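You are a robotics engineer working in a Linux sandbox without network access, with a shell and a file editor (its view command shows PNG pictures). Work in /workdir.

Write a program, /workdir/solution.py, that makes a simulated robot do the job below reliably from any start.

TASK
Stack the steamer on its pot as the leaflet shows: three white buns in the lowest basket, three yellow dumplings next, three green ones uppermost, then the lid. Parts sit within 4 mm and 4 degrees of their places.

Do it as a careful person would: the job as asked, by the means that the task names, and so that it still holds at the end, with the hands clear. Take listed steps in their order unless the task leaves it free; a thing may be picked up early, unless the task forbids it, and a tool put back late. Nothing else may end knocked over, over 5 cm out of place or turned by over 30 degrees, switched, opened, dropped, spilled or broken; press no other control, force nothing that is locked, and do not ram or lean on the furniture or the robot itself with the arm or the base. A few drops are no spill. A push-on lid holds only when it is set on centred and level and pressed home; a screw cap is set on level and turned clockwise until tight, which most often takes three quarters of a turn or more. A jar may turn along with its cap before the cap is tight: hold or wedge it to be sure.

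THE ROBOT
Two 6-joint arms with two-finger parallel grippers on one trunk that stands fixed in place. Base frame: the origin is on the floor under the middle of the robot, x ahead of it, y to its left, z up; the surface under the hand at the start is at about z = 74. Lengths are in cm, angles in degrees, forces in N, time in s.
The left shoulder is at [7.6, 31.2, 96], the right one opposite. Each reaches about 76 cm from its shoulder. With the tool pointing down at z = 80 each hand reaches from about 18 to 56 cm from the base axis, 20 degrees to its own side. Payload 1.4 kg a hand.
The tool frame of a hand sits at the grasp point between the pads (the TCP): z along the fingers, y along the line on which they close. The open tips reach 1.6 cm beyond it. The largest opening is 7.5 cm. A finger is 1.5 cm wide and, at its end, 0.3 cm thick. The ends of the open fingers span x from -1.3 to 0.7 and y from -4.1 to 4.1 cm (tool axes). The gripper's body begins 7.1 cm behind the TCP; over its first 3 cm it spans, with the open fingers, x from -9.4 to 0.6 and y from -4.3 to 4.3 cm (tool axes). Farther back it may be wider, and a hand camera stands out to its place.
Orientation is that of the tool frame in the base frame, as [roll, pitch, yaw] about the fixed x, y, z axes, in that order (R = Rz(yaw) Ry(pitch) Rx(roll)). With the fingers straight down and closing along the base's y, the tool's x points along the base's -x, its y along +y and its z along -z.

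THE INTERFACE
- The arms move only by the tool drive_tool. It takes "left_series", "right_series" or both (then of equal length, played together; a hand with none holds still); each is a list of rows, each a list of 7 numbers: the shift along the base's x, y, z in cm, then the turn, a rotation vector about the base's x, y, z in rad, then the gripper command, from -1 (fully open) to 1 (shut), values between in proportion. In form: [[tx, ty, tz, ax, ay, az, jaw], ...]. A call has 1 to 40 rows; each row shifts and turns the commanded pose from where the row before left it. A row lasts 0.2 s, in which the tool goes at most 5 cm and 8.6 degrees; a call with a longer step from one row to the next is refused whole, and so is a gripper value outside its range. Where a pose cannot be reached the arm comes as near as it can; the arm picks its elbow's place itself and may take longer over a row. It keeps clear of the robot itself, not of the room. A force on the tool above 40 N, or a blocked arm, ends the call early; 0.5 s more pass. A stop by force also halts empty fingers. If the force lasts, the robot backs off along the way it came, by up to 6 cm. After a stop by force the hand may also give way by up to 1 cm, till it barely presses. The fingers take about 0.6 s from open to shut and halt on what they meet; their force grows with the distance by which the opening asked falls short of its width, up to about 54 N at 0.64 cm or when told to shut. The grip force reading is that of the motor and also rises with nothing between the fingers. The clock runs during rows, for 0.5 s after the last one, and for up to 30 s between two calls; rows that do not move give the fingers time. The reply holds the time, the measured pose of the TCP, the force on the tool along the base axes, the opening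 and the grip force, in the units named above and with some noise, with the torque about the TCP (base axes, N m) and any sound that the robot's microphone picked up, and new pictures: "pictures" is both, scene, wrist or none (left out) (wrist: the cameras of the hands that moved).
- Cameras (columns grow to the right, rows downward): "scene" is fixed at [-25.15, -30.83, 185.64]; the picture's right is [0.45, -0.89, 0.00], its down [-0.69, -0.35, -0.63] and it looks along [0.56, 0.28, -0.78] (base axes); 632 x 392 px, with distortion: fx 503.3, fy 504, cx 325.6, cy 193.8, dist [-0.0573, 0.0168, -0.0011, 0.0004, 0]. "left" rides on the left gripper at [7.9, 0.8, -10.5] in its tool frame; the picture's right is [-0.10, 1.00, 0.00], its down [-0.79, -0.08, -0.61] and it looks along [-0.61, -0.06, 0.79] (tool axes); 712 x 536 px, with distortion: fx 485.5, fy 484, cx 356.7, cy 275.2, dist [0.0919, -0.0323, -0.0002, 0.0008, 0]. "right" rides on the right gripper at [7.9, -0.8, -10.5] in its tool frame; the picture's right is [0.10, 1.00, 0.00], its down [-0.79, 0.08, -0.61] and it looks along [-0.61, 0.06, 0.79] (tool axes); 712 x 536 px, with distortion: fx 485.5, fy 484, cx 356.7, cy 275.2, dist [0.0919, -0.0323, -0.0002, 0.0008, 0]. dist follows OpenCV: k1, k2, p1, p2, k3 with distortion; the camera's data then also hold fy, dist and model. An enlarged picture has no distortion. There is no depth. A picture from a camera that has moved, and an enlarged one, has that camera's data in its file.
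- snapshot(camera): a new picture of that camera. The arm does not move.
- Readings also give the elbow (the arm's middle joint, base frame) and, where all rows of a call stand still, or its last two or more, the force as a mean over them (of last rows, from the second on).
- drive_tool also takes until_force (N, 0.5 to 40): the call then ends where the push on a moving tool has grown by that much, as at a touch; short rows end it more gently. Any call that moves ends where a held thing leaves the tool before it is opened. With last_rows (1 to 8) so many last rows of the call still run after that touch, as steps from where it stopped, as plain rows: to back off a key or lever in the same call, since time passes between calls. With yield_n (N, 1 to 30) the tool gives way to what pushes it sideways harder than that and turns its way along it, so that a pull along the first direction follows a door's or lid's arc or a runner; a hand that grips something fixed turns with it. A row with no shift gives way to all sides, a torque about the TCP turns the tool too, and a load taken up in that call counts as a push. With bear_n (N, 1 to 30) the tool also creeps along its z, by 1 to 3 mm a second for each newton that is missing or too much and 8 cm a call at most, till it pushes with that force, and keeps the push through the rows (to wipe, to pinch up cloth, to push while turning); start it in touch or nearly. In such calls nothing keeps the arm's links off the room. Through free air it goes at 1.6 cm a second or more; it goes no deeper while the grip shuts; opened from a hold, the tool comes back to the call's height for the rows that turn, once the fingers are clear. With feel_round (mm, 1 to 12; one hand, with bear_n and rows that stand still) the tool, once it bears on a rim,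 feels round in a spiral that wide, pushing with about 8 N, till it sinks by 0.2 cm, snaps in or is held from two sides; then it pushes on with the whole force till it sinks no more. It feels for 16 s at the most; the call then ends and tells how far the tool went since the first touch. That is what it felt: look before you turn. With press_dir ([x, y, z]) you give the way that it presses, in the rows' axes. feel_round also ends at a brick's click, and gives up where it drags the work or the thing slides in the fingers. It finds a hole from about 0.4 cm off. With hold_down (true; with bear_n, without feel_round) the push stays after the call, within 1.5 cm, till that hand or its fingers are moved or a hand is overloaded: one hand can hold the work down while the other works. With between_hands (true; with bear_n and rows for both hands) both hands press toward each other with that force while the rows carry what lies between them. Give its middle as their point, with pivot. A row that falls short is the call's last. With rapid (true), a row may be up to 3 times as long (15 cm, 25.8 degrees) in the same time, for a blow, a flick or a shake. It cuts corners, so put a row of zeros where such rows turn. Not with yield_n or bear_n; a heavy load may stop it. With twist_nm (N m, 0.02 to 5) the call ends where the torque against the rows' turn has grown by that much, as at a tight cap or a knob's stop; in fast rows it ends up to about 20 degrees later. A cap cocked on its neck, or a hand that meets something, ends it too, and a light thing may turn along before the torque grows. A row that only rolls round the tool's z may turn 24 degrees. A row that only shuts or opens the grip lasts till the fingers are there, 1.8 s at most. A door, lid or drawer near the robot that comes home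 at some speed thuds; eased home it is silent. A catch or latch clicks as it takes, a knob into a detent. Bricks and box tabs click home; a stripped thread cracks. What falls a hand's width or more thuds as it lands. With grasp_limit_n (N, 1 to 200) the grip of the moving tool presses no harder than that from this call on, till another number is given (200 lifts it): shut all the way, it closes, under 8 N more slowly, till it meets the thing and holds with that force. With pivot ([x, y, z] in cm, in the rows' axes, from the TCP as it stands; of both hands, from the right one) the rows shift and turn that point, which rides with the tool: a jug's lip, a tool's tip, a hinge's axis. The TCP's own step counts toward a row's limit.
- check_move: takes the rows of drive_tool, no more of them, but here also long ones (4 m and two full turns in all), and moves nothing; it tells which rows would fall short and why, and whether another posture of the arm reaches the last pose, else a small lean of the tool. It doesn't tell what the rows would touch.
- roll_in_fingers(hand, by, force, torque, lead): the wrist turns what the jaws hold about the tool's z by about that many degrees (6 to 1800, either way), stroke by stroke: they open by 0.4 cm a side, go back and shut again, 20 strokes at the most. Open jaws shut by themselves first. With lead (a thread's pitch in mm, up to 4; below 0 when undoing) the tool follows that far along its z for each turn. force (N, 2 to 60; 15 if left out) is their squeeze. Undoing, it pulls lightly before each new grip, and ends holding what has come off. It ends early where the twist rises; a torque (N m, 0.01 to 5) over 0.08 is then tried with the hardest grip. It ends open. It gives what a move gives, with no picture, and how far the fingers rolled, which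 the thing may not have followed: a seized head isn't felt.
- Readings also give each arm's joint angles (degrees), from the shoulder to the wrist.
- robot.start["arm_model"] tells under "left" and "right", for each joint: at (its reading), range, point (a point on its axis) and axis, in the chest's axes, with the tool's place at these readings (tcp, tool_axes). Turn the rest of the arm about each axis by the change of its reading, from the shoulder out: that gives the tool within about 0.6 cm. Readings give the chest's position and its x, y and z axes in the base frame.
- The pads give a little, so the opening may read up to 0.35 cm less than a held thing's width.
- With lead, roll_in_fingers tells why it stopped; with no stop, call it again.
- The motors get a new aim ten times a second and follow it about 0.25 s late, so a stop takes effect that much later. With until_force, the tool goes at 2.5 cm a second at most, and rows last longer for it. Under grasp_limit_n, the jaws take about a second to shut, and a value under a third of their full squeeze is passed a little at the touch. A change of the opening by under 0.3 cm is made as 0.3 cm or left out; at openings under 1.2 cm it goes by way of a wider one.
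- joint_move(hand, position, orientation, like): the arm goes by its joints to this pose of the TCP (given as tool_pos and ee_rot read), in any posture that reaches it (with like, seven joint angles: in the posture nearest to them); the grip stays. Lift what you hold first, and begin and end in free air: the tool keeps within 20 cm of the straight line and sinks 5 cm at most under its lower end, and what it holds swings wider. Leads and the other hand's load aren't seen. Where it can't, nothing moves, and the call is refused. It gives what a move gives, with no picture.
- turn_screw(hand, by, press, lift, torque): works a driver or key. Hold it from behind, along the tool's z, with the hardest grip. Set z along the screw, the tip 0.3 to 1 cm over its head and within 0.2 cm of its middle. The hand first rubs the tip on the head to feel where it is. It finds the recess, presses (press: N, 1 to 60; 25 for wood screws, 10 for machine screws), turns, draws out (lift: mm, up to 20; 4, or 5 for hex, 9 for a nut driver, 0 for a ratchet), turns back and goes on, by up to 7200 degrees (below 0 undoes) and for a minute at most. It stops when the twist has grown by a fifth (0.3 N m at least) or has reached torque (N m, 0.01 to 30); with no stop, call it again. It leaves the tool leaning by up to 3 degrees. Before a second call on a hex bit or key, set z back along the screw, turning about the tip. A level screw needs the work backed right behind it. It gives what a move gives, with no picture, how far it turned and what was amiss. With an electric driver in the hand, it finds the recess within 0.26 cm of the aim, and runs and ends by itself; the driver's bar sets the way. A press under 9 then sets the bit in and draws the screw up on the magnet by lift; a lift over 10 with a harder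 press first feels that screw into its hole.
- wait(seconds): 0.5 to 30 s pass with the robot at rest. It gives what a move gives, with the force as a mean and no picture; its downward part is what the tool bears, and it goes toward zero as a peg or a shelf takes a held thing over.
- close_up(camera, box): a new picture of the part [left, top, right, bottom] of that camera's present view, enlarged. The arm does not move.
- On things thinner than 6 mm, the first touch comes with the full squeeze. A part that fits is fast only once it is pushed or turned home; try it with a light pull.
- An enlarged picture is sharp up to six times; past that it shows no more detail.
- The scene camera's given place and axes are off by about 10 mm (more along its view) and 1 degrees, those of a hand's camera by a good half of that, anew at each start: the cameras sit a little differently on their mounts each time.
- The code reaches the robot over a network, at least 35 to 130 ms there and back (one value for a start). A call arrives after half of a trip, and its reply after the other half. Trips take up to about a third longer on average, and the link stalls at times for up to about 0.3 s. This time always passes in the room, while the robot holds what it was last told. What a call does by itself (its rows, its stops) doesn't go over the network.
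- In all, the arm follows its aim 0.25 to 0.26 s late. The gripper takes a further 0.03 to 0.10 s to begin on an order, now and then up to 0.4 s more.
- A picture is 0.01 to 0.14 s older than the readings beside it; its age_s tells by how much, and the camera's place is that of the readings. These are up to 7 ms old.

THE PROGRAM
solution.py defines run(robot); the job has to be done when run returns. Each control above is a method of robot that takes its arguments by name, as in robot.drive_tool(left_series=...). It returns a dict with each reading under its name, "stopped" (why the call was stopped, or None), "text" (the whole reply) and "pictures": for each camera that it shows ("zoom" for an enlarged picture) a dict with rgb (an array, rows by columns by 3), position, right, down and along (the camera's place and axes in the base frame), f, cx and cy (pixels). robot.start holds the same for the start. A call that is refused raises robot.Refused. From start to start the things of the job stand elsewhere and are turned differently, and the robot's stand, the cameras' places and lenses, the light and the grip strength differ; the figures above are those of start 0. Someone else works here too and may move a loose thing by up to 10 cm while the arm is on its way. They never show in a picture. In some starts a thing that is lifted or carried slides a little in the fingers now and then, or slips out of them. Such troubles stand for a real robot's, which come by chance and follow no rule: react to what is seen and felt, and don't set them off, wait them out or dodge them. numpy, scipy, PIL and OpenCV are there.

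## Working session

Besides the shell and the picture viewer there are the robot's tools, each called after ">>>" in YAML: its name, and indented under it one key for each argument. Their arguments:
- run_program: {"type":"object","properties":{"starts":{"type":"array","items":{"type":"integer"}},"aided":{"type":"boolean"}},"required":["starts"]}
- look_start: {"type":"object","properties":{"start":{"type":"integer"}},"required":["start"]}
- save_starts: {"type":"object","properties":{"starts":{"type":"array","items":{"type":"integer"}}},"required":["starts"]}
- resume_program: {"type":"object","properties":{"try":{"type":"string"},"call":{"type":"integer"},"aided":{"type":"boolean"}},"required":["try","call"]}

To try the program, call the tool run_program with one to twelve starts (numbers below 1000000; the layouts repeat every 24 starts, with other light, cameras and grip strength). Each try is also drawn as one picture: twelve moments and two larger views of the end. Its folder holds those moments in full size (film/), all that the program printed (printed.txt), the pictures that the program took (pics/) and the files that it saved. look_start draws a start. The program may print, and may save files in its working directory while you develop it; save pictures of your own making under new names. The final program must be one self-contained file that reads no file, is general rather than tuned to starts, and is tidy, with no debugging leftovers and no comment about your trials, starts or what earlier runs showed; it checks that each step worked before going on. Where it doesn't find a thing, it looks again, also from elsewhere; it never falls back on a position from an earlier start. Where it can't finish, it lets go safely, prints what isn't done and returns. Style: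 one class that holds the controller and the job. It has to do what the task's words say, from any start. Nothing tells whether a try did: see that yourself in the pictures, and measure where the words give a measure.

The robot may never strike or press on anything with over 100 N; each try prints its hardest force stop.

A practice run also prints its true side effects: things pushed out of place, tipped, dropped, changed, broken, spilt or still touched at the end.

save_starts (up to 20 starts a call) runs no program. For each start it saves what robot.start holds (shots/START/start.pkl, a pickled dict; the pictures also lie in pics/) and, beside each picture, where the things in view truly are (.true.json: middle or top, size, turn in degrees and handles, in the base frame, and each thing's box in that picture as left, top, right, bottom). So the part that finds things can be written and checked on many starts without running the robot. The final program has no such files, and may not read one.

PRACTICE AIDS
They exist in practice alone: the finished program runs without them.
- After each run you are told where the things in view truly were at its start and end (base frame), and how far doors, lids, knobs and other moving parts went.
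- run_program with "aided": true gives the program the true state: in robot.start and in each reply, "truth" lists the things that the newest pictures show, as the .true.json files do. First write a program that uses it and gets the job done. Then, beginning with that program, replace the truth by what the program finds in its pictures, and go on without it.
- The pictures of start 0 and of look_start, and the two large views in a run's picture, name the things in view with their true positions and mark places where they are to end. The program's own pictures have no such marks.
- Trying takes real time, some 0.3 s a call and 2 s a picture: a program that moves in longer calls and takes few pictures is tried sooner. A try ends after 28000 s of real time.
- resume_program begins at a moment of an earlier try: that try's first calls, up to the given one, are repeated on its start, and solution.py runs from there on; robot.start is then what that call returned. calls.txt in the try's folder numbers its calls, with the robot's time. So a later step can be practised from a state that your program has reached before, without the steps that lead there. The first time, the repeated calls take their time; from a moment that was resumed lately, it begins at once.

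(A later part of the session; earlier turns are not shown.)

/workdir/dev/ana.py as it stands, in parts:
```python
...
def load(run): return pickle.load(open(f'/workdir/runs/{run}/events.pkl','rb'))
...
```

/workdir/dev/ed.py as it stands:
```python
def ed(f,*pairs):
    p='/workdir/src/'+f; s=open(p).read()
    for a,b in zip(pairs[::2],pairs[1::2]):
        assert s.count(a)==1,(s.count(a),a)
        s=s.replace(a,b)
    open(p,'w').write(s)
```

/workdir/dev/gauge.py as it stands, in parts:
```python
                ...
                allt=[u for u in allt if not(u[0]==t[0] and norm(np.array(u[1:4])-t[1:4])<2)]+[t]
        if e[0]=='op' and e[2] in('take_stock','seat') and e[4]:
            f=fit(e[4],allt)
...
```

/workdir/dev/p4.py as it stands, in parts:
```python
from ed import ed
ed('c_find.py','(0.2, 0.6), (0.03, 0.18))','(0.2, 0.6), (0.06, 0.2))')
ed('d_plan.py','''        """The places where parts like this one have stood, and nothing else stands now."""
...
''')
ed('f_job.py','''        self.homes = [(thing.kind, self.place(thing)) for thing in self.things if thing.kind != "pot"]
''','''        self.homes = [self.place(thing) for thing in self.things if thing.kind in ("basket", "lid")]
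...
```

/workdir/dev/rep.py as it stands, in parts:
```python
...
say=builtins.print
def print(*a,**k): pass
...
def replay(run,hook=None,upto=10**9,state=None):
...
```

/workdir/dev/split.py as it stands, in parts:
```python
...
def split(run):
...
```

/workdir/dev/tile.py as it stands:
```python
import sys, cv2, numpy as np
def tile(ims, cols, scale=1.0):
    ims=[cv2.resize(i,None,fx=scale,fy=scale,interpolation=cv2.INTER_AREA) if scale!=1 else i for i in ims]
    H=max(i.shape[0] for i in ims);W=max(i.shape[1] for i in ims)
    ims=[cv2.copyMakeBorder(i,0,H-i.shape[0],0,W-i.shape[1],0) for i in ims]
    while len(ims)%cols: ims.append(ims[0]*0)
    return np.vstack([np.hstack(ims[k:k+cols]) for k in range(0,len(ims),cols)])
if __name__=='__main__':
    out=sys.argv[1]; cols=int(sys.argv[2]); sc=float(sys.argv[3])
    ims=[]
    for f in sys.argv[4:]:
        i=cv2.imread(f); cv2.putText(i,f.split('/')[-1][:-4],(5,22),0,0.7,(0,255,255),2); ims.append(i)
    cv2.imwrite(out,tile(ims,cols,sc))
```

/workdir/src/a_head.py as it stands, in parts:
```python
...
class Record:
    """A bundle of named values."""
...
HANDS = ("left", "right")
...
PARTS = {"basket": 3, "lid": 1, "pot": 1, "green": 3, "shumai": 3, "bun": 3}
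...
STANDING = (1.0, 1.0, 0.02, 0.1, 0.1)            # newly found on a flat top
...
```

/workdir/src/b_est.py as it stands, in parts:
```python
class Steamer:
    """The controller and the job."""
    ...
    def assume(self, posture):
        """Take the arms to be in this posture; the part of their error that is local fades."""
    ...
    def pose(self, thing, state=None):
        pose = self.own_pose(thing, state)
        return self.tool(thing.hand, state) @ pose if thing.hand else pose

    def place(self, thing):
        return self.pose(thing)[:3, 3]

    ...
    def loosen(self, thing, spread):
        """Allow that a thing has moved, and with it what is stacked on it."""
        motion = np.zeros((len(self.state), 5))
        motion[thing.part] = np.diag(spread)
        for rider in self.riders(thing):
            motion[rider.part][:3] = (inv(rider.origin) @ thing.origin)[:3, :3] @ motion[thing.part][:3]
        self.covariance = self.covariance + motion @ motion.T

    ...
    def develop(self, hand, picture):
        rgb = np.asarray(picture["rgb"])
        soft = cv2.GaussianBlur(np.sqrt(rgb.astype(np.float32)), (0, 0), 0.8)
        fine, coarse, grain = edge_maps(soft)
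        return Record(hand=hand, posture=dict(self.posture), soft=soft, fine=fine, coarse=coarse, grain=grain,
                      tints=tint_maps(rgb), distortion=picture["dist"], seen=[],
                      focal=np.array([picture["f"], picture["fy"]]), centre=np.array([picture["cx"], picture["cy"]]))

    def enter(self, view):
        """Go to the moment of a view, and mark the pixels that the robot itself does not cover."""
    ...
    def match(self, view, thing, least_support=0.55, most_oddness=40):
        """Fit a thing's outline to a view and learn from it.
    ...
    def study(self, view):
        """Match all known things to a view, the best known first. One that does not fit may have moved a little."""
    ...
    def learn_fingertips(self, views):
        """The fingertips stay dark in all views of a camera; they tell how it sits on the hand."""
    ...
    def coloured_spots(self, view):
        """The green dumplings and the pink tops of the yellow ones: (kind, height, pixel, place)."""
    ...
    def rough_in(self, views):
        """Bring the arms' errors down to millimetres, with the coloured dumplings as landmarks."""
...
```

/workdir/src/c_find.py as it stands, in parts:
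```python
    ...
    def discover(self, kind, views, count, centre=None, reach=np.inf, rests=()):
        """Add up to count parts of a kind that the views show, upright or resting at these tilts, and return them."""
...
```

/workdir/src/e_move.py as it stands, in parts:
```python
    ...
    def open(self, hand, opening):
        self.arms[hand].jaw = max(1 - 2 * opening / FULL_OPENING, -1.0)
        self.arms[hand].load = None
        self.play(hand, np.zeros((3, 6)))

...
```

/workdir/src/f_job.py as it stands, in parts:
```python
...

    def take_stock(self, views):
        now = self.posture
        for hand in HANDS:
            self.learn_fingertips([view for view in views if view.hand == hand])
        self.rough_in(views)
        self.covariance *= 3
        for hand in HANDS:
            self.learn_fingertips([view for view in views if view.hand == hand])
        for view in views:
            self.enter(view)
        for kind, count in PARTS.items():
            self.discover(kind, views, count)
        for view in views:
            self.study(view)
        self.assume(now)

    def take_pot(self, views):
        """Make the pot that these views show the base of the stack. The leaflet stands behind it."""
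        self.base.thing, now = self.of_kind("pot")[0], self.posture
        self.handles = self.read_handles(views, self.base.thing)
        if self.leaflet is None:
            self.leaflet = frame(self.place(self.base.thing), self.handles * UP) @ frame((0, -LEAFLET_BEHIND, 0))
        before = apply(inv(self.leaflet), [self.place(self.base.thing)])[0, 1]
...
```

```bash
cd /workdir/dev; cat > t27.py <<'E'
from rep import *
run=sys.argv[1]
class Stop(Exception): pass
def show(S,tag):
    say(tag)
    for h in HANDS:
        for k in ('zero','stand','mount'):
            sl=S.arms[h].errors[k]; say('  ',h[0],k,S.state[sl],np.sqrt(np.diag(S.covariance)[sl]))
def hook(S,when,name,a):
    if name=='take_stock' and when=='before':
        views=a[0]; now=S.posture
        for hand in HANDS: S.learn_fingertips([v for v in views if v.hand==hand])
        show(S,'tips')
        oc=S.correct
        def corr(p,m,n):
            e0=p(S.state)-m; oc(p,m,n); say('     corr',m.round(),e0.round(),(p(S.state)-m).round(1))
        S.correct=corr
        oe=S.enter
        def ent(v):
            oe(v); say('view',v.n,v.hand,[(s[0],s[3].round(1)) for s in S.coloured_spots(v)])
        S.enter=ent
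        S.rough_in(views); show(S,'rough')
        raise Stop
try: replay(run,hook)
except Stop: pass
E
timeout 300 python3 t27.py 035_start45 | cut -c1-260; python3 - <<'E'
import pickle
s,EV=pickle.load(open('/workdir/runs/035_start45/events.pkl','rb'))
allt={}
for e in EV:
    if e[0]=='truth' and e[1]<45:
        for t in e[3]: allt.setdefault((t[0],*t[1:4]),[]).append(e[1])
for k,v in sorted(allt.items()): print(k,v[0],v[-1])
E
```

```text
tips
   l zero [0. 0. 0. 0. 0. 0.] [2.  2.  2.  2.5 2.5 2.5]
   l stand [0. 0. 0. 0. 0. 0.] [1. 1. 1. 1. 1. 1.]
   l mount [ 0.73  0.59  0.9  -0.32  0.43  0.13] [0.17 0.16 0.13 0.66 0.65 0.44]
   r zero [0. 0. 0. 0. 0. 0.] [2.  2.  2.  2.5 2.5 2.5]
   r stand [0. 0. 0. 0. 0. 0.] [1. 1. 1. 1. 1. 1.]
   r mount [-0.23 -0.13  0.11  0.07 -0.09 -0.32] [0.18 0.17 0.14 0.66 0.65 0.46]
view 5 left [('green', array([48.5, 18.9, 75.2])), ('green', array([54.3, 24.7, 75.2])), ('green', array([44.2,  6. , 75.2])), ('shumai', array([60.2, 30.7, 75.2])), ('shumai', array([50.2, 11.5, 75.2]))]
     corr [369.  45.] [ 0. -4.] [ 0. -0.]
     corr [500.  54.] [ 4. -5.] [ 0. -0.]
     corr [181. 122.] [-3. -2.] [-0. -0.]
     corr [638.  74.] [11. -7.] [ 0. -0.]
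     corr [301. 145.] [-1.  0.] [-0.  0.]
view 8 left [('green', array([54.3, 25.3, 75.2])), ('green', array([48.7, 19.6, 75.2])), ('shumai', array([50.1, 12.1, 75.2])), ('shumai', array([37. ,  8. , 75.2]))]
     corr [389.  84.] [-4. 10.] [0.  0.3]
     corr [275. 145.] [1. 0.] [0.3 0. ]
     corr [280. 241.] [ 3. -2.] [ 0.8 -0.5]
     corr [ 94. 250.] [ 7. -6.] [ 0. -0.]
view 11 left []
view 14 left []
view 17 left []
view 20 left [('green', array([43.5,  6.4, 75.2]))]
     corr [471.  63.] [ 4. -1.] [ 0.2 -0.1]
view 24 right [('green', array([43.2,  5.7, 75.2])), ('green', array([48.4, 18.7, 75.2])), ('green', array([54.5, 24.2, 75.2])), ('shumai', array([49.5, 11.3, 75.2])), ('shumai', array([60.6, 29.7, 75.2]))]
     corr [373.  49.] [10.  5.] [0. 0.]
     corr [423. 209.] [ 8. -4.] [ 0.4 -0.1]
     corr [401. 267.] [1. 1.] [0.1 0.2]
     corr [352. 173.] [-2. -2.] [-0.6 -0.5]
     corr [384. 321.] [-1.  0.] [-0.3  0.2]
view 27 right [('green', array([46.9, 19.7, 75.2])), ('green', array([53. , 25.7, 75.2])), ('shumai', array([48.6, 12.3, 75.2])), ('shumai', array([59.3, 32. , 75.2]))]
     corr [633.  97.] [  3. -11.] [ 0.4 -0.7]
     corr [569. 165.] [ 0. -1.] [ 0.2 -0.4]
     corr [580.  54.] [ 0. -3.] [ 0.1 -1.1]
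     corr [526. 223.] [-1. -1.] [-0.6 -0.8]
view 30 right []
view 33 right [('green', array([43.4,  5.7, 75.2])), ('green', array([47.9, 18.9, 75.2])), ('shumai', array([36.4,  7.5, 75.2])), ('shumai', array([49.3, 11.5, 75.2]))]
     corr [299. 330.] [-0.  2.] [-0.   0.4]
     corr [337. 423.] [ 0. -0.] [ 0.2 -0.2]
     corr [379. 326.] [-1. -6.] [-0.1 -0.9]
     corr [282. 400.] [-0.  1.] [-0.1  0.6]
view 36 right [('green', array([43.7,  5.9, 75.2])), ('green', array([48.1, 18.9, 75.2])), ('shumai', array([36.7,  7.5, 75.2])), ('shumai', array([49.7, 11.7, 75.2]))]
     corr [338. 190.] [-0. -1.] [-0.2 -0.2]
     corr [445. 279.] [ 1. -0.] [ 0.4 -0.2]
     corr [407. 142.] [ 0. -2.] [ 0.2 -0.6]
     corr [366. 273.] [-0. -0.] [-0.  -0.1]
view 39 right [('green', array([48. , 18.6, 75.2])), ('green', array([53.7, 24.4, 75.2])), ('shumai', array([36.4,  7.2, 75.2])), ('shumai', array([49.5, 11.5, 75.2]))]
     corr [327. 176.] [-0.  2.] [-0.1  0.8]
     corr [265. 219.] [0. 1.] [0.  0.6]
     corr [533.  53.] [-1. -2.] [-0.3 -0.5]
     corr [289. 114.] [-1. -0.] [-0.5 -0.1]
rough
   l zero [-0.25 -0.73  0.4   1.26 -0.38 -0.45] [1.37 1.44 1.57 1.34 0.99 1.16]
   l stand [ 0.14 -0.12  0.05  0.12 -0.32 -0.06] [0.88 0.83 0.81 0.85 0.87 0.93]
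   l mount [0.67 0.67 0.89 0.05 0.65 0.15] [0.14 0.14 0.13 0.55 0.51 0.42]
   r zero [ 0.53 -0.22 -0.26  0.35  1.16 -2.67] [1.31 1.26 1.32 1.31 0.57 0.59]
   r stand [-0.11  0.12  0.05  0.12  0.03  0.14] [0.89 0.82 0.74 0.89 0.86 0.93]
   r mount [-0.2  -0.11  0.09  0.14 -0.19 -0.46] [0.13 0.13 0.13 0.51 0.45 0.42]
('basket', 49.0, -12.2, 76.9) 1 44
('basket', 72.7, 38.1, 76.9) 1 44
('basket', 79.5, 20.3, 76.9) 1 44
('bun', 43.0, 13.1, 76.9) 1 44
('bun', 56.1, 17.3, 76.9) 1 44
('bun', 61.9, 23.1, 76.9) 1 44
('dough ramp', 17.7, -62.2, 76.9) 2 41
('dumpling board', 51.0, 16.7, 74.6) 1 44
('green', 44.5, 5.8, 76.8) 1 44
('green', 48.8, 18.9, 76.8) 1 44
('green', 54.6, 24.6, 76.8) 1 44
('lid', 27.9, -7.6, 76.9) 1 44
('pot', 63.3, 3.9, 77.0) 1 44
('shumai', 37.2, 7.3, 76.8) 1 44
('shumai', 50.3, 11.6, 76.8) 1 44
('shumai', 60.5, 30.4, 76.8) 1 44
('side frame', 5.1, -57.8, 78.4) 2 41
('steamer leaflet', 86.3, -13.1, 87.3) 25 44
```

```bash
cd /workdir/dev; cat > t28.py <<'E'
from rep import *
from tile import tile
class Stop(Exception): pass
ims=[]
def one(run):
    out=[]
    def hook(S,when,name,a):
        if name=='take_stock' and when=='before':
            views=a[0]
            for hand in HANDS:
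                vs=[v for v in views if v.hand==hand]; got=[]
                oc=S.correct
                def corr(p,m,n): got.append((m,p(S.state))); oc(p,m,n)
                S.correct=corr; S.learn_fingertips(vs); S.correct=oc
                mean=np.mean([v.soft.mean(2) for v in vs],0); im=cv2.cvtColor((mean*16).clip(0,255).astype(np.uint8),cv2.COLOR_GRAY2BGR)
                for m,p in got:
                    cv2.circle(im,tuple(m.astype(int).tolist()),4,(0,0,255),1); cv2.circle(im,tuple(p.astype(int).tolist()),3,(0,255,0),1)
                out.append(im); say(run,hand,S.state[S.arms[hand].errors['mount']],[g[0].round() for g in got])
            raise Stop
    try: replay(run,hook)
    except Stop: pass
    return out
for r in sys.argv[1:]: ims+=one(r)
cv2.imwrite('t.png',tile(ims,2,0.8))
E
timeout 300 python3 t28.py 035_start45 033_start41 | cut -c1-260
```

```text
035_start45 left [ 0.73  0.59  0.9  -0.32  0.43  0.13] [array([184., 212.]), array([470., 187.])]
035_start45 right [-0.23 -0.13  0.11  0.07 -0.09 -0.32] [array([229., 214.]), array([499., 239.])]
033_start41 left [-0.23 -0.05  0.79 -0.02 -0.07 -0.02] [array([220., 230.]), array([508., 206.])]
033_start41 right [ 0.02 -0.23  0.81  0.07  0.01  0.15] [array([213., 215.]), array([500., 238.])]
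```

View /workdir/dev/t.png

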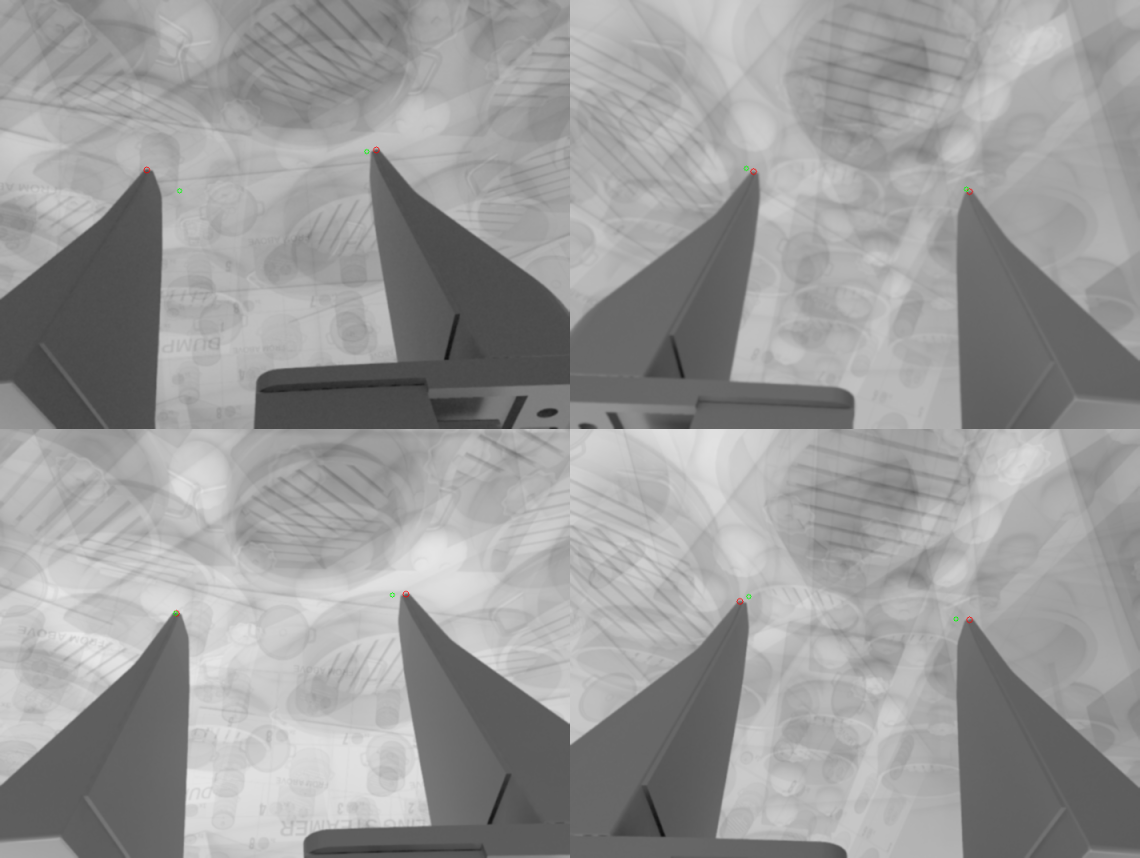

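```bash
cd /workdir/dev; python3 - <<'E'
import glob,os,re
best={}
for d in sorted(glob.glob('/workdir/runs/*_start*')):
    if os.path.exists(d+'/events.pkl') and len(glob.glob(d+'/pics/*.png'))>14:
        best.setdefault(int(d.split('start')[-1]),[]).append(os.path.basename(d)[:3])
print(best); 
E
df -h /workdir | tail -1; du -sh /workdir/runs
```

```text
{0: ['020', '024', '025', '028', '030'], 10: ['020', '025', '028', '032'], 11: ['020', '024'], 12: ['020', '025'], 13: ['020'], 15: ['020', '028', '032'], 16: ['020', '028'], 17: ['020', '024'], 18: ['020'], 19: ['020', '028', '032'], 6: ['020', '025', '028', '032'], 8: ['020', '024', '025', '028', '032'], 1: ['025', '028', '029', '034'], 2: ['025', '028', '029', '030', '032', '034'], 3: ['025', '028', '029', '034'], 4: ['025', '029'], 5: ['025', '028', '029'], 7: ['025', '028', '029'], 9: ['025', '029'], 14: ['029', '030'], 20: ['029'], 21: ['029'], 22: ['029', '030'], 23: ['029'], 26: ['031'], 29: ['031'], 30: ['031'], 31: ['031', '033'], 32: ['031', '033'], 33: ['031'], 34: ['031', '033'], 35: ['031'], 36: ['031', '033', '035'], 37: ['031'], 38: ['031'], 46: ['031'], 25: ['033', '035'], 27: ['033', '035'], 28: ['033'], 39: ['033', '035'], 40: ['033'], 41: ['033'], 42: ['033'], 43: ['033', '035'], 44: ['035'], 45: ['035'], 47: ['035'], 48: ['035'], 49: ['035'], 50: ['035'], 51: ['035']}
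/dev/vda        252G  7.9G   74G  10% /
6.1G	/workdir/runs
```

```bash
cd /workdir/dev; cat > t29.py <<'E'
from rep import *
H={'pot':3,'basket':2.9,'lid':2.95,'bun':1.7,'shumai':1.6,'green':1.6}
def survey_views(run):
    d=f'/workdir/runs/{run}/'; start,EV=pickle.load(open(d+'events.pkl','rb'))
    files=[f for f in sorted(glob.glob(d+'pics/*.png'),key=lambda f:int(os.path.basename(f).split('_')[0])) if '/000_' not in f]
    S=Steamer(Record(start=start)); views=[]; allt=[]
    for e in EV:
        if e[0]=='truth':
            for t in e[3]: allt=[u for u in allt if not(u[0]==t[0] and norm(np.array(u[1:4])-t[1:4])<2)]+[t]
        if e[0]=='view':
            p=dict(e[3]); p['rgb']=cv2.imread(files.pop(0))[...,::-1].copy(); v=S.develop(e[2],p); v.n=e[1]; views.append(v)
        if e[0]=='op' and e[2]=='assume': S.assume({k:Record(**x[1]) for k,x in e[3][0].items()})
        if e[0]=='op' and e[2]=='take_stock': return S,views,allt
def fit(S,truth):
    P=[];Q=[];K=[];bad=0
    for t in S.things:
        p=S.place(t); c=[np.array(x[1:4]) for x in truth if x[0]==t.kind]
        q=min(c,key=lambda q:norm(q[:2]-p[:2])) if c else p+99
        if norm(q[:2]-p[:2])<6: P.append(complex(*p[:2]));Q.append(complex(*q[:2]));K.append(t.kind)
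        else: bad+=1
    P=np.array(P);Q=np.array(Q)
    a=((P-P.mean())*np.conj(Q-Q.mean())).sum()/(abs(Q-Q.mean())**2).sum()
    r=abs(P-P.mean()-a/abs(a)*(Q-Q.mean()))
    return 'rot %5.1f sc %.3f max %.2f%s rms %.2f n %d bad %d'%(np.degrees(np.angle(a)),abs(a),r.max(),K[r.argmax()][:2],np.sqrt((r**2).mean()),len(P),bad)
def one(run):
    try:
        S,views,truth=survey_views(run); t0=time.process_time()
        os_=S.study
        def st(v): v.log=[]; return os_(v)
        S.study=st
        S.take_stock(views)
        L=[(x[1],x[2]) for v in views for x in v.log]; seen=sum(len(v.seen) for v in views)
        s='%s %s | tried %d seen %d sup %.3f odd %.1f cpu %.0f'%(run,fit(S,truth),len(L),seen,np.mean([l[0] for l in L]),np.mean([min(l[1],40) for l in L]),time.process_time()-t0)
    except Exception as e: s='%s ERR %r'%(run,e)
    say(s,flush=True)
if __name__=='__main__':
    best={}
    for d in sorted(glob.glob('/workdir/runs/*_start*')):
        if os.path.exists(d+'/events.pkl') and len(glob.glob(d+'/pics/*.png'))>14: best[int(d.split('start')[-1])]=os.path.basename(d)
    runs=[best[int(k)] for k in sys.argv[1].split(',')] if len(sys.argv)>1 else [best[k] for k in sorted(best)]
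    from multiprocessing import Pool
    with Pool(2) as P: P.map(one,runs,1)
E
timeout 560 python3 t29.py > t29_base.txt; cat t29_base.txt | cut -c5-
```

```text
start1 rot  -0.4 sc 0.998 max 0.11sh rms 0.07 n 14 bad 0 | tried 85 seen 85 sup 0.922 odd 3.0 cpu 13
start0 rot   1.7 sc 0.997 max 0.22sh rms 0.11 n 14 bad 0 | tried 85 seen 84 sup 0.921 odd 2.8 cpu 15
start3 rot  -0.3 sc 1.000 max 0.15gr rms 0.07 n 14 bad 0 | tried 90 seen 90 sup 0.931 odd 2.8 cpu 14
start2 rot   0.6 sc 0.999 max 0.14sh rms 0.08 n 14 bad 0 | tried 87 seen 87 sup 0.937 odd 1.4 cpu 14
start5 rot   0.6 sc 0.999 max 0.13sh rms 0.07 n 14 bad 0 | tried 87 seen 85 sup 0.904 odd 2.1 cpu 12
start4 rot  -0.1 sc 0.999 max 0.17gr rms 0.09 n 14 bad 0 | tried 87 seen 87 sup 0.932 odd 3.0 cpu 13
start6 rot  -0.5 sc 0.999 max 0.17sh rms 0.08 n 14 bad 0 | tried 83 seen 83 sup 0.909 odd 2.2 cpu 11
start7 rot   1.0 sc 0.999 max 0.12gr rms 0.06 n 14 bad 0 | tried 92 seen 92 sup 0.929 odd 2.1 cpu 12
start8 rot  -0.5 sc 0.999 max 0.14bu rms 0.07 n 14 bad 0 | tried 87 seen 87 sup 0.920 odd 2.5 cpu 11
start9 rot   0.3 sc 0.998 max 0.15gr rms 0.07 n 14 bad 0 | tried 91 seen 91 sup 0.934 odd 1.6 cpu 11
start10 rot   0.7 sc 0.999 max 0.12gr rms 0.07 n 14 bad 0 | tried 92 seen 92 sup 0.922 odd 2.5 cpu 11
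start11 ERR ValueError('zero-size array to reduction operation maximum which has no identity')
start12 rot  -0.9 sc 1.000 max 0.11gr rms 0.06 n 14 bad 0 | tried 81 seen 81 sup 0.922 odd 2.2 cpu 11
start13 rot   0.9 sc 0.998 max 0.12gr rms 0.07 n 14 bad 0 | tried 84 seen 84 sup 0.918 odd 1.9 cpu 11
start14 rot  -0.3 sc 0.997 max 0.69bu rms 0.20 n 14 bad 0 | tried 85 seen 84 sup 0.914 odd 2.6 cpu 11
start15 rot   0.1 sc 1.001 max 0.49bu rms 0.15 n 14 bad 0 | tried 89 seen 88 sup 0.924 odd 2.3 cpu 11
start16 rot   0.2 sc 0.999 max 0.10bu rms 0.07 n 14 bad 0 | tried 91 seen 89 sup 0.922 odd 1.7 cpu 11
start17 ERR ValueError('zero-size array to reduction operation maximum which has no identity')
start18 rot  -1.1 sc 0.998 max 0.12li rms 0.07 n 14 bad 0 | tried 82 seen 82 sup 0.933 odd 1.8 cpu 12
start19 rot   0.5 sc 1.000 max 0.18bu rms 0.08 n 14 bad 0 | tried 89 seen 89 sup 0.929 odd 2.7 cpu 17
start20 rot   1.0 sc 0.998 max 0.13sh rms 0.07 n 14 bad 0 | tried 87 seen 87 sup 0.920 odd 2.4 cpu 16
start21 rot   0.1 sc 1.000 max 0.09gr rms 0.06 n 14 bad 0 | tried 90 seen 90 sup 0.940 odd 1.2 cpu 16
start22 rot  -0.7 sc 0.999 max 0.14gr rms 0.07 n 14 bad 0 | tried 91 seen 91 sup 0.923 odd 2.5 cpu 15
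start23 rot  -0.8 sc 0.999 max 0.10gr rms 0.07 n 14 bad 0 | tried 83 seen 81 sup 0.918 odd 2.0 cpu 15
start25 rot  -0.7 sc 0.998 max 0.12sh rms 0.08 n 14 bad 0 | tried 85 seen 85 sup 0.944 odd 1.8 cpu 15
start26 rot   0.2 sc 0.999 max 0.18gr rms 0.08 n 14 bad 0 | tried 87 seen 85 sup 0.910 odd 2.7 cpu 17
start27 rot  -0.7 sc 1.000 max 0.10gr rms 0.07 n 14 bad 0 | tried 88 seen 86 sup 0.910 odd 2.7 cpu 13
start28 rot  -0.1 sc 0.998 max 0.14gr rms 0.08 n 14 bad 0 | tried 89 seen 89 sup 0.941 odd 1.8 cpu 15
start29 rot   0.4 sc 0.999 max 0.17sh rms 0.09 n 14 bad 0 | tried 81 seen 81 sup 0.936 odd 1.9 cpu 13
start31 rot   2.3 sc 0.998 max 0.21gr rms 0.09 n 13 bad 0 | tried 88 seen 87 sup 0.916 odd 3.8 cpu 15
start30 rot  -0.3 sc 0.999 max 0.15sh rms 0.08 n 14 bad 0 | tried 85 seen 85 sup 0.920 odd 2.2 cpu 20
start33 rot  -0.2 sc 0.997 max 0.16li rms 0.09 n 14 bad 0 | tried 92 seen 90 sup 0.918 odd 2.1 cpu 14
start32 rot  -0.3 sc 0.997 max 0.21sh rms 0.09 n 14 bad 0 | tried 86 seen 84 sup 0.911 odd 2.6 cpu 15
start34 rot   0.4 sc 0.998 max 0.11li rms 0.08 n 14 bad 0 | tried 91 seen 91 sup 0.921 odd 2.0 cpu 15
start35 rot   1.0 sc 0.999 max 0.14sh rms 0.08 n 14 bad 0 | tried 89 seen 89 sup 0.910 odd 2.7 cpu 16
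start36 rot  -0.8 sc 1.001 max 0.14bu rms 0.06 n 14 bad 0 | tried 83 seen 83 sup 0.917 odd 2.6 cpu 12
start37 rot   0.7 sc 0.998 max 0.12sh rms 0.07 n 14 bad 0 | tried 85 seen 85 sup 0.921 odd 2.0 cpu 13
start38 rot  -0.4 sc 0.998 max 0.17sh rms 0.08 n 14 bad 0 | tried 88 seen 88 sup 0.917 odd 2.0 cpu 11
start39 rot   0.3 sc 1.000 max 0.16gr rms 0.08 n 14 bad 0 | tried 87 seen 87 sup 0.909 odd 2.6 cpu 11
start40 rot   0.1 sc 0.999 max 0.11sh rms 0.06 n 14 bad 0 | tried 90 seen 90 sup 0.922 odd 1.9 cpu 11
start41 rot   1.7 sc 0.995 max 0.35sh rms 0.17 n 14 bad 0 | tried 94 seen 87 sup 0.911 odd 6.6 cpu 11
start42 rot  -0.9 sc 0.999 max 0.17bu rms 0.08 n 14 bad 0 | tried 86 seen 84 sup 0.906 odd 2.5 cpu 10
start43 rot   0.5 sc 0.998 max 0.17gr rms 0.08 n 14 bad 0 | tried 85 seen 85 sup 0.926 odd 2.2 cpu 11
start44 rot   0.9 sc 0.999 max 0.15sh rms 0.07 n 14 bad 0 | tried 84 seen 84 sup 0.930 odd 2.5 cpu 10
start45 rot   1.1 sc 0.975 max 1.01ba rms 0.49 n 14 bad 0 | tried 97 seen 90 sup 0.848 odd 6.8 cpu 12
start46 rot  -1.0 sc 0.998 max 0.14gr rms 0.07 n 14 bad 0 | tried 91 seen 91 sup 0.930 odd 1.8 cpu 12
start47 rot  -0.5 sc 0.999 max 0.13bu rms 0.07 n 14 bad 0 | tried 83 seen 83 sup 0.929 odd 2.3 cpu 17
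start48 rot   1.0 sc 0.999 max 0.10li rms 0.06 n 14 bad 0 | tried 88 seen 88 sup 0.917 odd 1.8 cpu 22
start49 rot  -0.8 sc 0.998 max 0.11sh rms 0.07 n 14 bad 0 | tried 81 seen 81 sup 0.938 odd 1.6 cpu 16
start50 rot   0.4 sc 1.000 max 0.13bu rms 0.08 n 14 bad 0 | tried 88 seen 84 sup 0.878 odd 2.6 cpu 11
start51 rot   0.8 sc 0.999 max 0.12gr rms 0.07 n 14 bad 0 | tried 88 seen 88 sup 0.924 odd 2.4 cpu 11/workdir/dev/t29.py:22: RuntimeWarning: Mean of empty slice.
  a=((P-P.mean())*np.conj(Q-Q.mean())).sum()/(abs(Q-Q.mean())**2).sum()
numpy/_core/_methods.py:144: RuntimeWarning: invalid value encountered in scalar divide
  ret = ret.dtype.type(ret / rcount)
/workdir/dev/t29.py:22: RuntimeWarning: invalid value encountered in scalar divide
  a=((P-P.mean())*np.conj(Q-Q.mean())).sum()/(abs(Q-Q.mean())**2).sum()
/workdir/dev/t29.py:23: RuntimeWarning: Mean of empty slice.
  r=abs(P-P.mean()-a/abs(a)*(Q-Q.mean()))
```

```bash
cd /workdir/dev; H=45,41,31,14,15,0,50,32
echo A; SUB='for view in views:
            self.enter(view)
            support = self.match(view, thing)=>for view in sorted(views, key=lambda view: norm(view.pose[:3, 3] - pose[:3, 3])):
            self.enter(view)
            support = self.match(view, thing)' timeout 200 python3 t29.py $H | cut -c5-
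echo B; SUB='{"basket": 3, "lid": 1, "pot": 1, "green": 3, "shumai": 3, "bun": 3}=>{"green": 3, "shumai": 3, "pot": 1, "basket": 3, "lid": 1, "bun": 3}' timeout 200 python3 t29.py $H | cut -c5-
echo C; SUB='        for view in views:
            self.study(view)
        self.assume(now)

    def take_pot=>        for _ in range(3):
            self.covariance *= 6
            for hand in HANDS:
                self.learn_fingertips([view for view in views if view.hand == hand])
            for view in views:
                self.study(view)
        self.assume(now)

    def take_pot' timeout 200 python3 t29.py $H | cut -c5-
```

```text
A
start41 rot   0.5 sc 0.999 max 0.16gr rms 0.09 n 14 bad 0 | tried 87 seen 87 sup 0.926 odd 3.0 cpu 11
start45 rot   0.1 sc 0.999 max 0.14sh rms 0.06 n 14 bad 0 | tried 90 seen 90 sup 0.911 odd 2.2 cpu 11
start14 rot  -0.3 sc 0.998 max 0.70bu rms 0.20 n 14 bad 0 | tried 85 seen 84 sup 0.916 odd 2.4 cpu 11
start31 rot   1.3 sc 0.999 max 0.16gr rms 0.07 n 14 bad 0 | tried 88 seen 88 sup 0.923 odd 2.7 cpu 11
start0 rot   0.6 sc 1.000 max 0.11gr rms 0.07 n 14 bad 0 | tried 84 seen 84 sup 0.921 odd 1.9 cpu 11
start15 rot   0.1 sc 1.000 max 0.11gr rms 0.06 n 14 bad 0 | tried 88 seen 88 sup 0.928 odd 2.5 cpu 11
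start50 rot   0.4 sc 1.000 max 0.14bu rms 0.08 n 14 bad 0 | tried 88 seen 84 sup 0.878 odd 2.7 cpu 11
start32 rot  -0.2 sc 0.998 max 0.19sh rms 0.08 n 14 bad 0 | tried 86 seen 84 sup 0.911 odd 2.5 cpu 12
B
start41 rot   1.1 sc 0.998 max 0.21gr rms 0.11 n 14 bad 0 | tried 88 seen 87 sup 0.921 odd 4.3 cpu 12
start45 rot   0.7 sc 0.998 max 0.28bu rms 0.12 n 14 bad 0 | tried 92 seen 91 sup 0.912 odd 3.1 cpu 15
start31 rot   1.9 sc 0.998 max 0.18gr rms 0.08 n 14 bad 0 | tried 88 seen 88 sup 0.925 odd 2.8 cpu 15
start14 rot  -0.1 sc 0.997 max 0.70bu rms 0.21 n 14 bad 0 | tried 85 seen 84 sup 0.915 odd 2.8 cpu 14
start15 rot   0.0 sc 0.889 max 5.10gr rms 2.97 n 8 bad 5 | tried 77 seen 77 sup 0.912 odd 2.9 cpu 15
start0 rot   1.0 sc 0.999 max 0.13sh rms 0.07 n 14 bad 0 | tried 85 seen 85 sup 0.927 odd 1.8 cpu 14
start50 rot  -0.1 sc 0.997 max 0.17gr rms 0.11 n 14 bad 0 | tried 90 seen 84 sup 0.873 odd 5.4 cpu 14
start32 rot  -0.5 sc 0.988 max 6.06gr rms 2.71 n 12 bad 2 | tried 81 seen 72 sup 0.857 odd 3.1 cpu 15
C
start41 rot   3.5 sc 0.999 max 0.08ba rms 0.05 n 14 bad 0 | tried 87 seen 87 sup 0.925 odd 2.4 cpu 22
start45 rot  -5.7 sc 0.999 max 0.10sh rms 0.06 n 14 bad 0 | tried 90 seen 90 sup 0.919 odd 1.9 cpu 25
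start31 rot   1.1 sc 0.999 max 0.08bu rms 0.05 n 13 bad 0 | tried 87 seen 87 sup 0.936 odd 2.3 cpu 22
start14 rot  -1.9 sc 1.000 max 0.15bu rms 0.07 n 14 bad 0 | tried 85 seen 83 sup 0.924 odd 2.0 cpu 24
start15 rot   0.1 sc 1.000 max 0.08sh rms 0.04 n 14 bad 0 | tried 88 seen 88 sup 0.930 odd 2.3 cpu 20
start0 rot  -0.8 sc 1.000 max 0.13sh rms 0.07 n 14 bad 0 | tried 84 seen 84 sup 0.915 odd 1.6 cpu 19
start50 rot  -2.5 sc 0.999 max 0.10bu rms 0.05 n 14 bad 0 | tried 88 seen 84 sup 0.887 odd 2.4 cpu 24
start32 rot  -1.7 sc 0.999 max 0.13sh rms 0.07 n 14 bad 0 | tried 83 seen 83 sup 0.918 odd 2.0 cpu 22
```

```bash
cd /workdir; cp -r src src_v7; cd dev; python3 - <<'E'
from ed import ed
ed('c_find.py','''        for view in views:
            self.enter(view)
            support = self.match(view, thing)''','''        for view in sorted(views, key=lambda view: norm(view.pose[:3, 3] - pose[:3, 3])):
            self.enter(view)
            support = self.match(view, thing)''')
ed('f_job.py','''    def take_stock(self, views):
        now = self.posture
        for hand in HANDS:
            self.learn_fingertips([view for view in views if view.hand == hand])
        self.rough_in(views)
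        self.covariance *= 3
        for hand in HANDS:
            self.learn_fingertips([view for view in views if view.hand == hand])
        for view in views:
            self.enter(view)
        for kind, count in PARTS.items():
            self.discover(kind, views, count)
        for view in views:
            self.study(view)
        self.assume(now)
''','''    def take_stock(self, views):
        """Go through the views three times: roughly, to find the parts, and to fit all of them together."""
        def start_over(doubt):
            self.covariance[:len(doubt), :len(doubt)] += doubt
            for hand in HANDS:
                self.learn_fingertips([view for view in views if view.hand == hand])
            for view in views:
                self.enter(view)

        now, first_doubt = self.posture, self.covariance.copy()
        start_over(0 * first_doubt)
        self.rough_in(views)
        start_over(2 * self.covariance)
        for kind, count in PARTS.items():
            self.discover(kind, views, count)
        for thing in self.things:
            self.loosen(thing, 0.3 * np.array(STANDING))
        start_over(0.02 * first_doubt)
        for view in views * 2:
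            self.study(view)
        self.assume(now)
''')
E
H=45,41,31,14,15,0,50,32; timeout 300 python3 t29.py $H | cut -c5-
```

```text
start45 rot   0.1 sc 0.999 max 0.16sh rms 0.07 n 14 bad 0 | tried 90 seen 90 sup 0.916 odd 2.2 cpu 15
start41 rot   0.5 sc 0.999 max 0.14gr rms 0.08 n 14 bad 0 | tried 87 seen 87 sup 0.923 odd 2.8 cpu 15
start14 rot  -0.4 sc 0.998 max 0.58bu rms 0.17 n 14 bad 0 | tried 85 seen 84 sup 0.915 odd 2.4 cpu 13
start31 rot   1.3 sc 0.999 max 0.15gr rms 0.07 n 14 bad 0 | tried 88 seen 88 sup 0.925 odd 2.6 cpu 14
start15 rot   0.1 sc 1.000 max 0.11gr rms 0.06 n 14 bad 0 | tried 88 seen 88 sup 0.926 odd 2.5 cpu 13
start0 rot   0.6 sc 1.000 max 0.11sh rms 0.07 n 14 bad 0 | tried 84 seen 84 sup 0.927 odd 1.8 cpu 13
start50 rot   0.4 sc 0.999 max 0.11gr rms 0.07 n 14 bad 0 | tried 88 seen 84 sup 0.879 odd 2.8 cpu 13
start32 rot  -0.2 sc 0.998 max 0.18sh rms 0.07 n 14 bad 0 | tried 86 seen 84 sup 0.912 odd 2.1 cpu 13
```

```bash
cd /workdir/dev; H=45,41,31,15; S='sorted(views, key=lambda view: norm(view.pose[:3, 3] - pose[:3, 3]))=>views'
SUB="$S" timeout 300 python3 t29.py $H | cut -c5-; echo;  SUB="$S@@0.02 * first=>0.2 * first@@0.3 * np.array(STANDING)=>0.7 * np.array(STANDING)" timeout 300 python3 t29.py $H | cut -c5-
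```

```text
start41 rot   1.3 sc 0.998 max 0.17gr rms 0.09 n 14 bad 0 | tried 87 seen 87 sup 0.924 odd 2.9 cpu 14
start45 rot   0.7 sc 0.996 max 0.21sh rms 0.10 n 14 bad 0 | tried 92 seen 91 sup 0.918 odd 3.7 cpu 17
start31 rot   2.2 sc 0.999 max 0.15gr rms 0.07 n 13 bad 0 | tried 86 seen 86 sup 0.921 odd 2.8 cpu 14
start15 rot   0.1 sc 1.000 max 0.11gr rms 0.06 n 14 bad 0 | tried 88 seen 88 sup 0.924 odd 2.6 cpu 14

start41 rot   1.2 sc 0.998 max 0.14gr rms 0.08 n 14 bad 0 | tried 87 seen 87 sup 0.919 odd 2.9 cpu 14
start45 rot   0.3 sc 0.998 max 0.09ba rms 0.06 n 14 bad 0 | tried 90 seen 90 sup 0.913 odd 2.5 cpu 16
start31 rot   2.2 sc 0.999 max 0.14gr rms 0.06 n 13 bad 0 | tried 86 seen 86 sup 0.926 odd 2.6 cpu 14
start15 rot   0.1 sc 1.000 max 0.09gr rms 0.06 n 14 bad 0 | tried 88 seen 88 sup 0.920 odd 2.5 cpu 14
```

```bash
cd /workdir/dev; python3 - <<'E'
from ed import ed
ed('f_job.py','self.loosen(thing, 0.3 * np.array(STANDING))','self.loosen(thing, 0.7 * np.array(STANDING))','0.02 * first_doubt','0.2 * first_doubt')
E
timeout 570 python3 t29.py 2>/dev/null > t29_b.txt; cut -c5- t29_b.txt | awk '{print $1,$3,$5,$7,$9,$11,$13,$16,$18,$20,$22}' | column -c 200
```

```text
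bash: column: command not found
```

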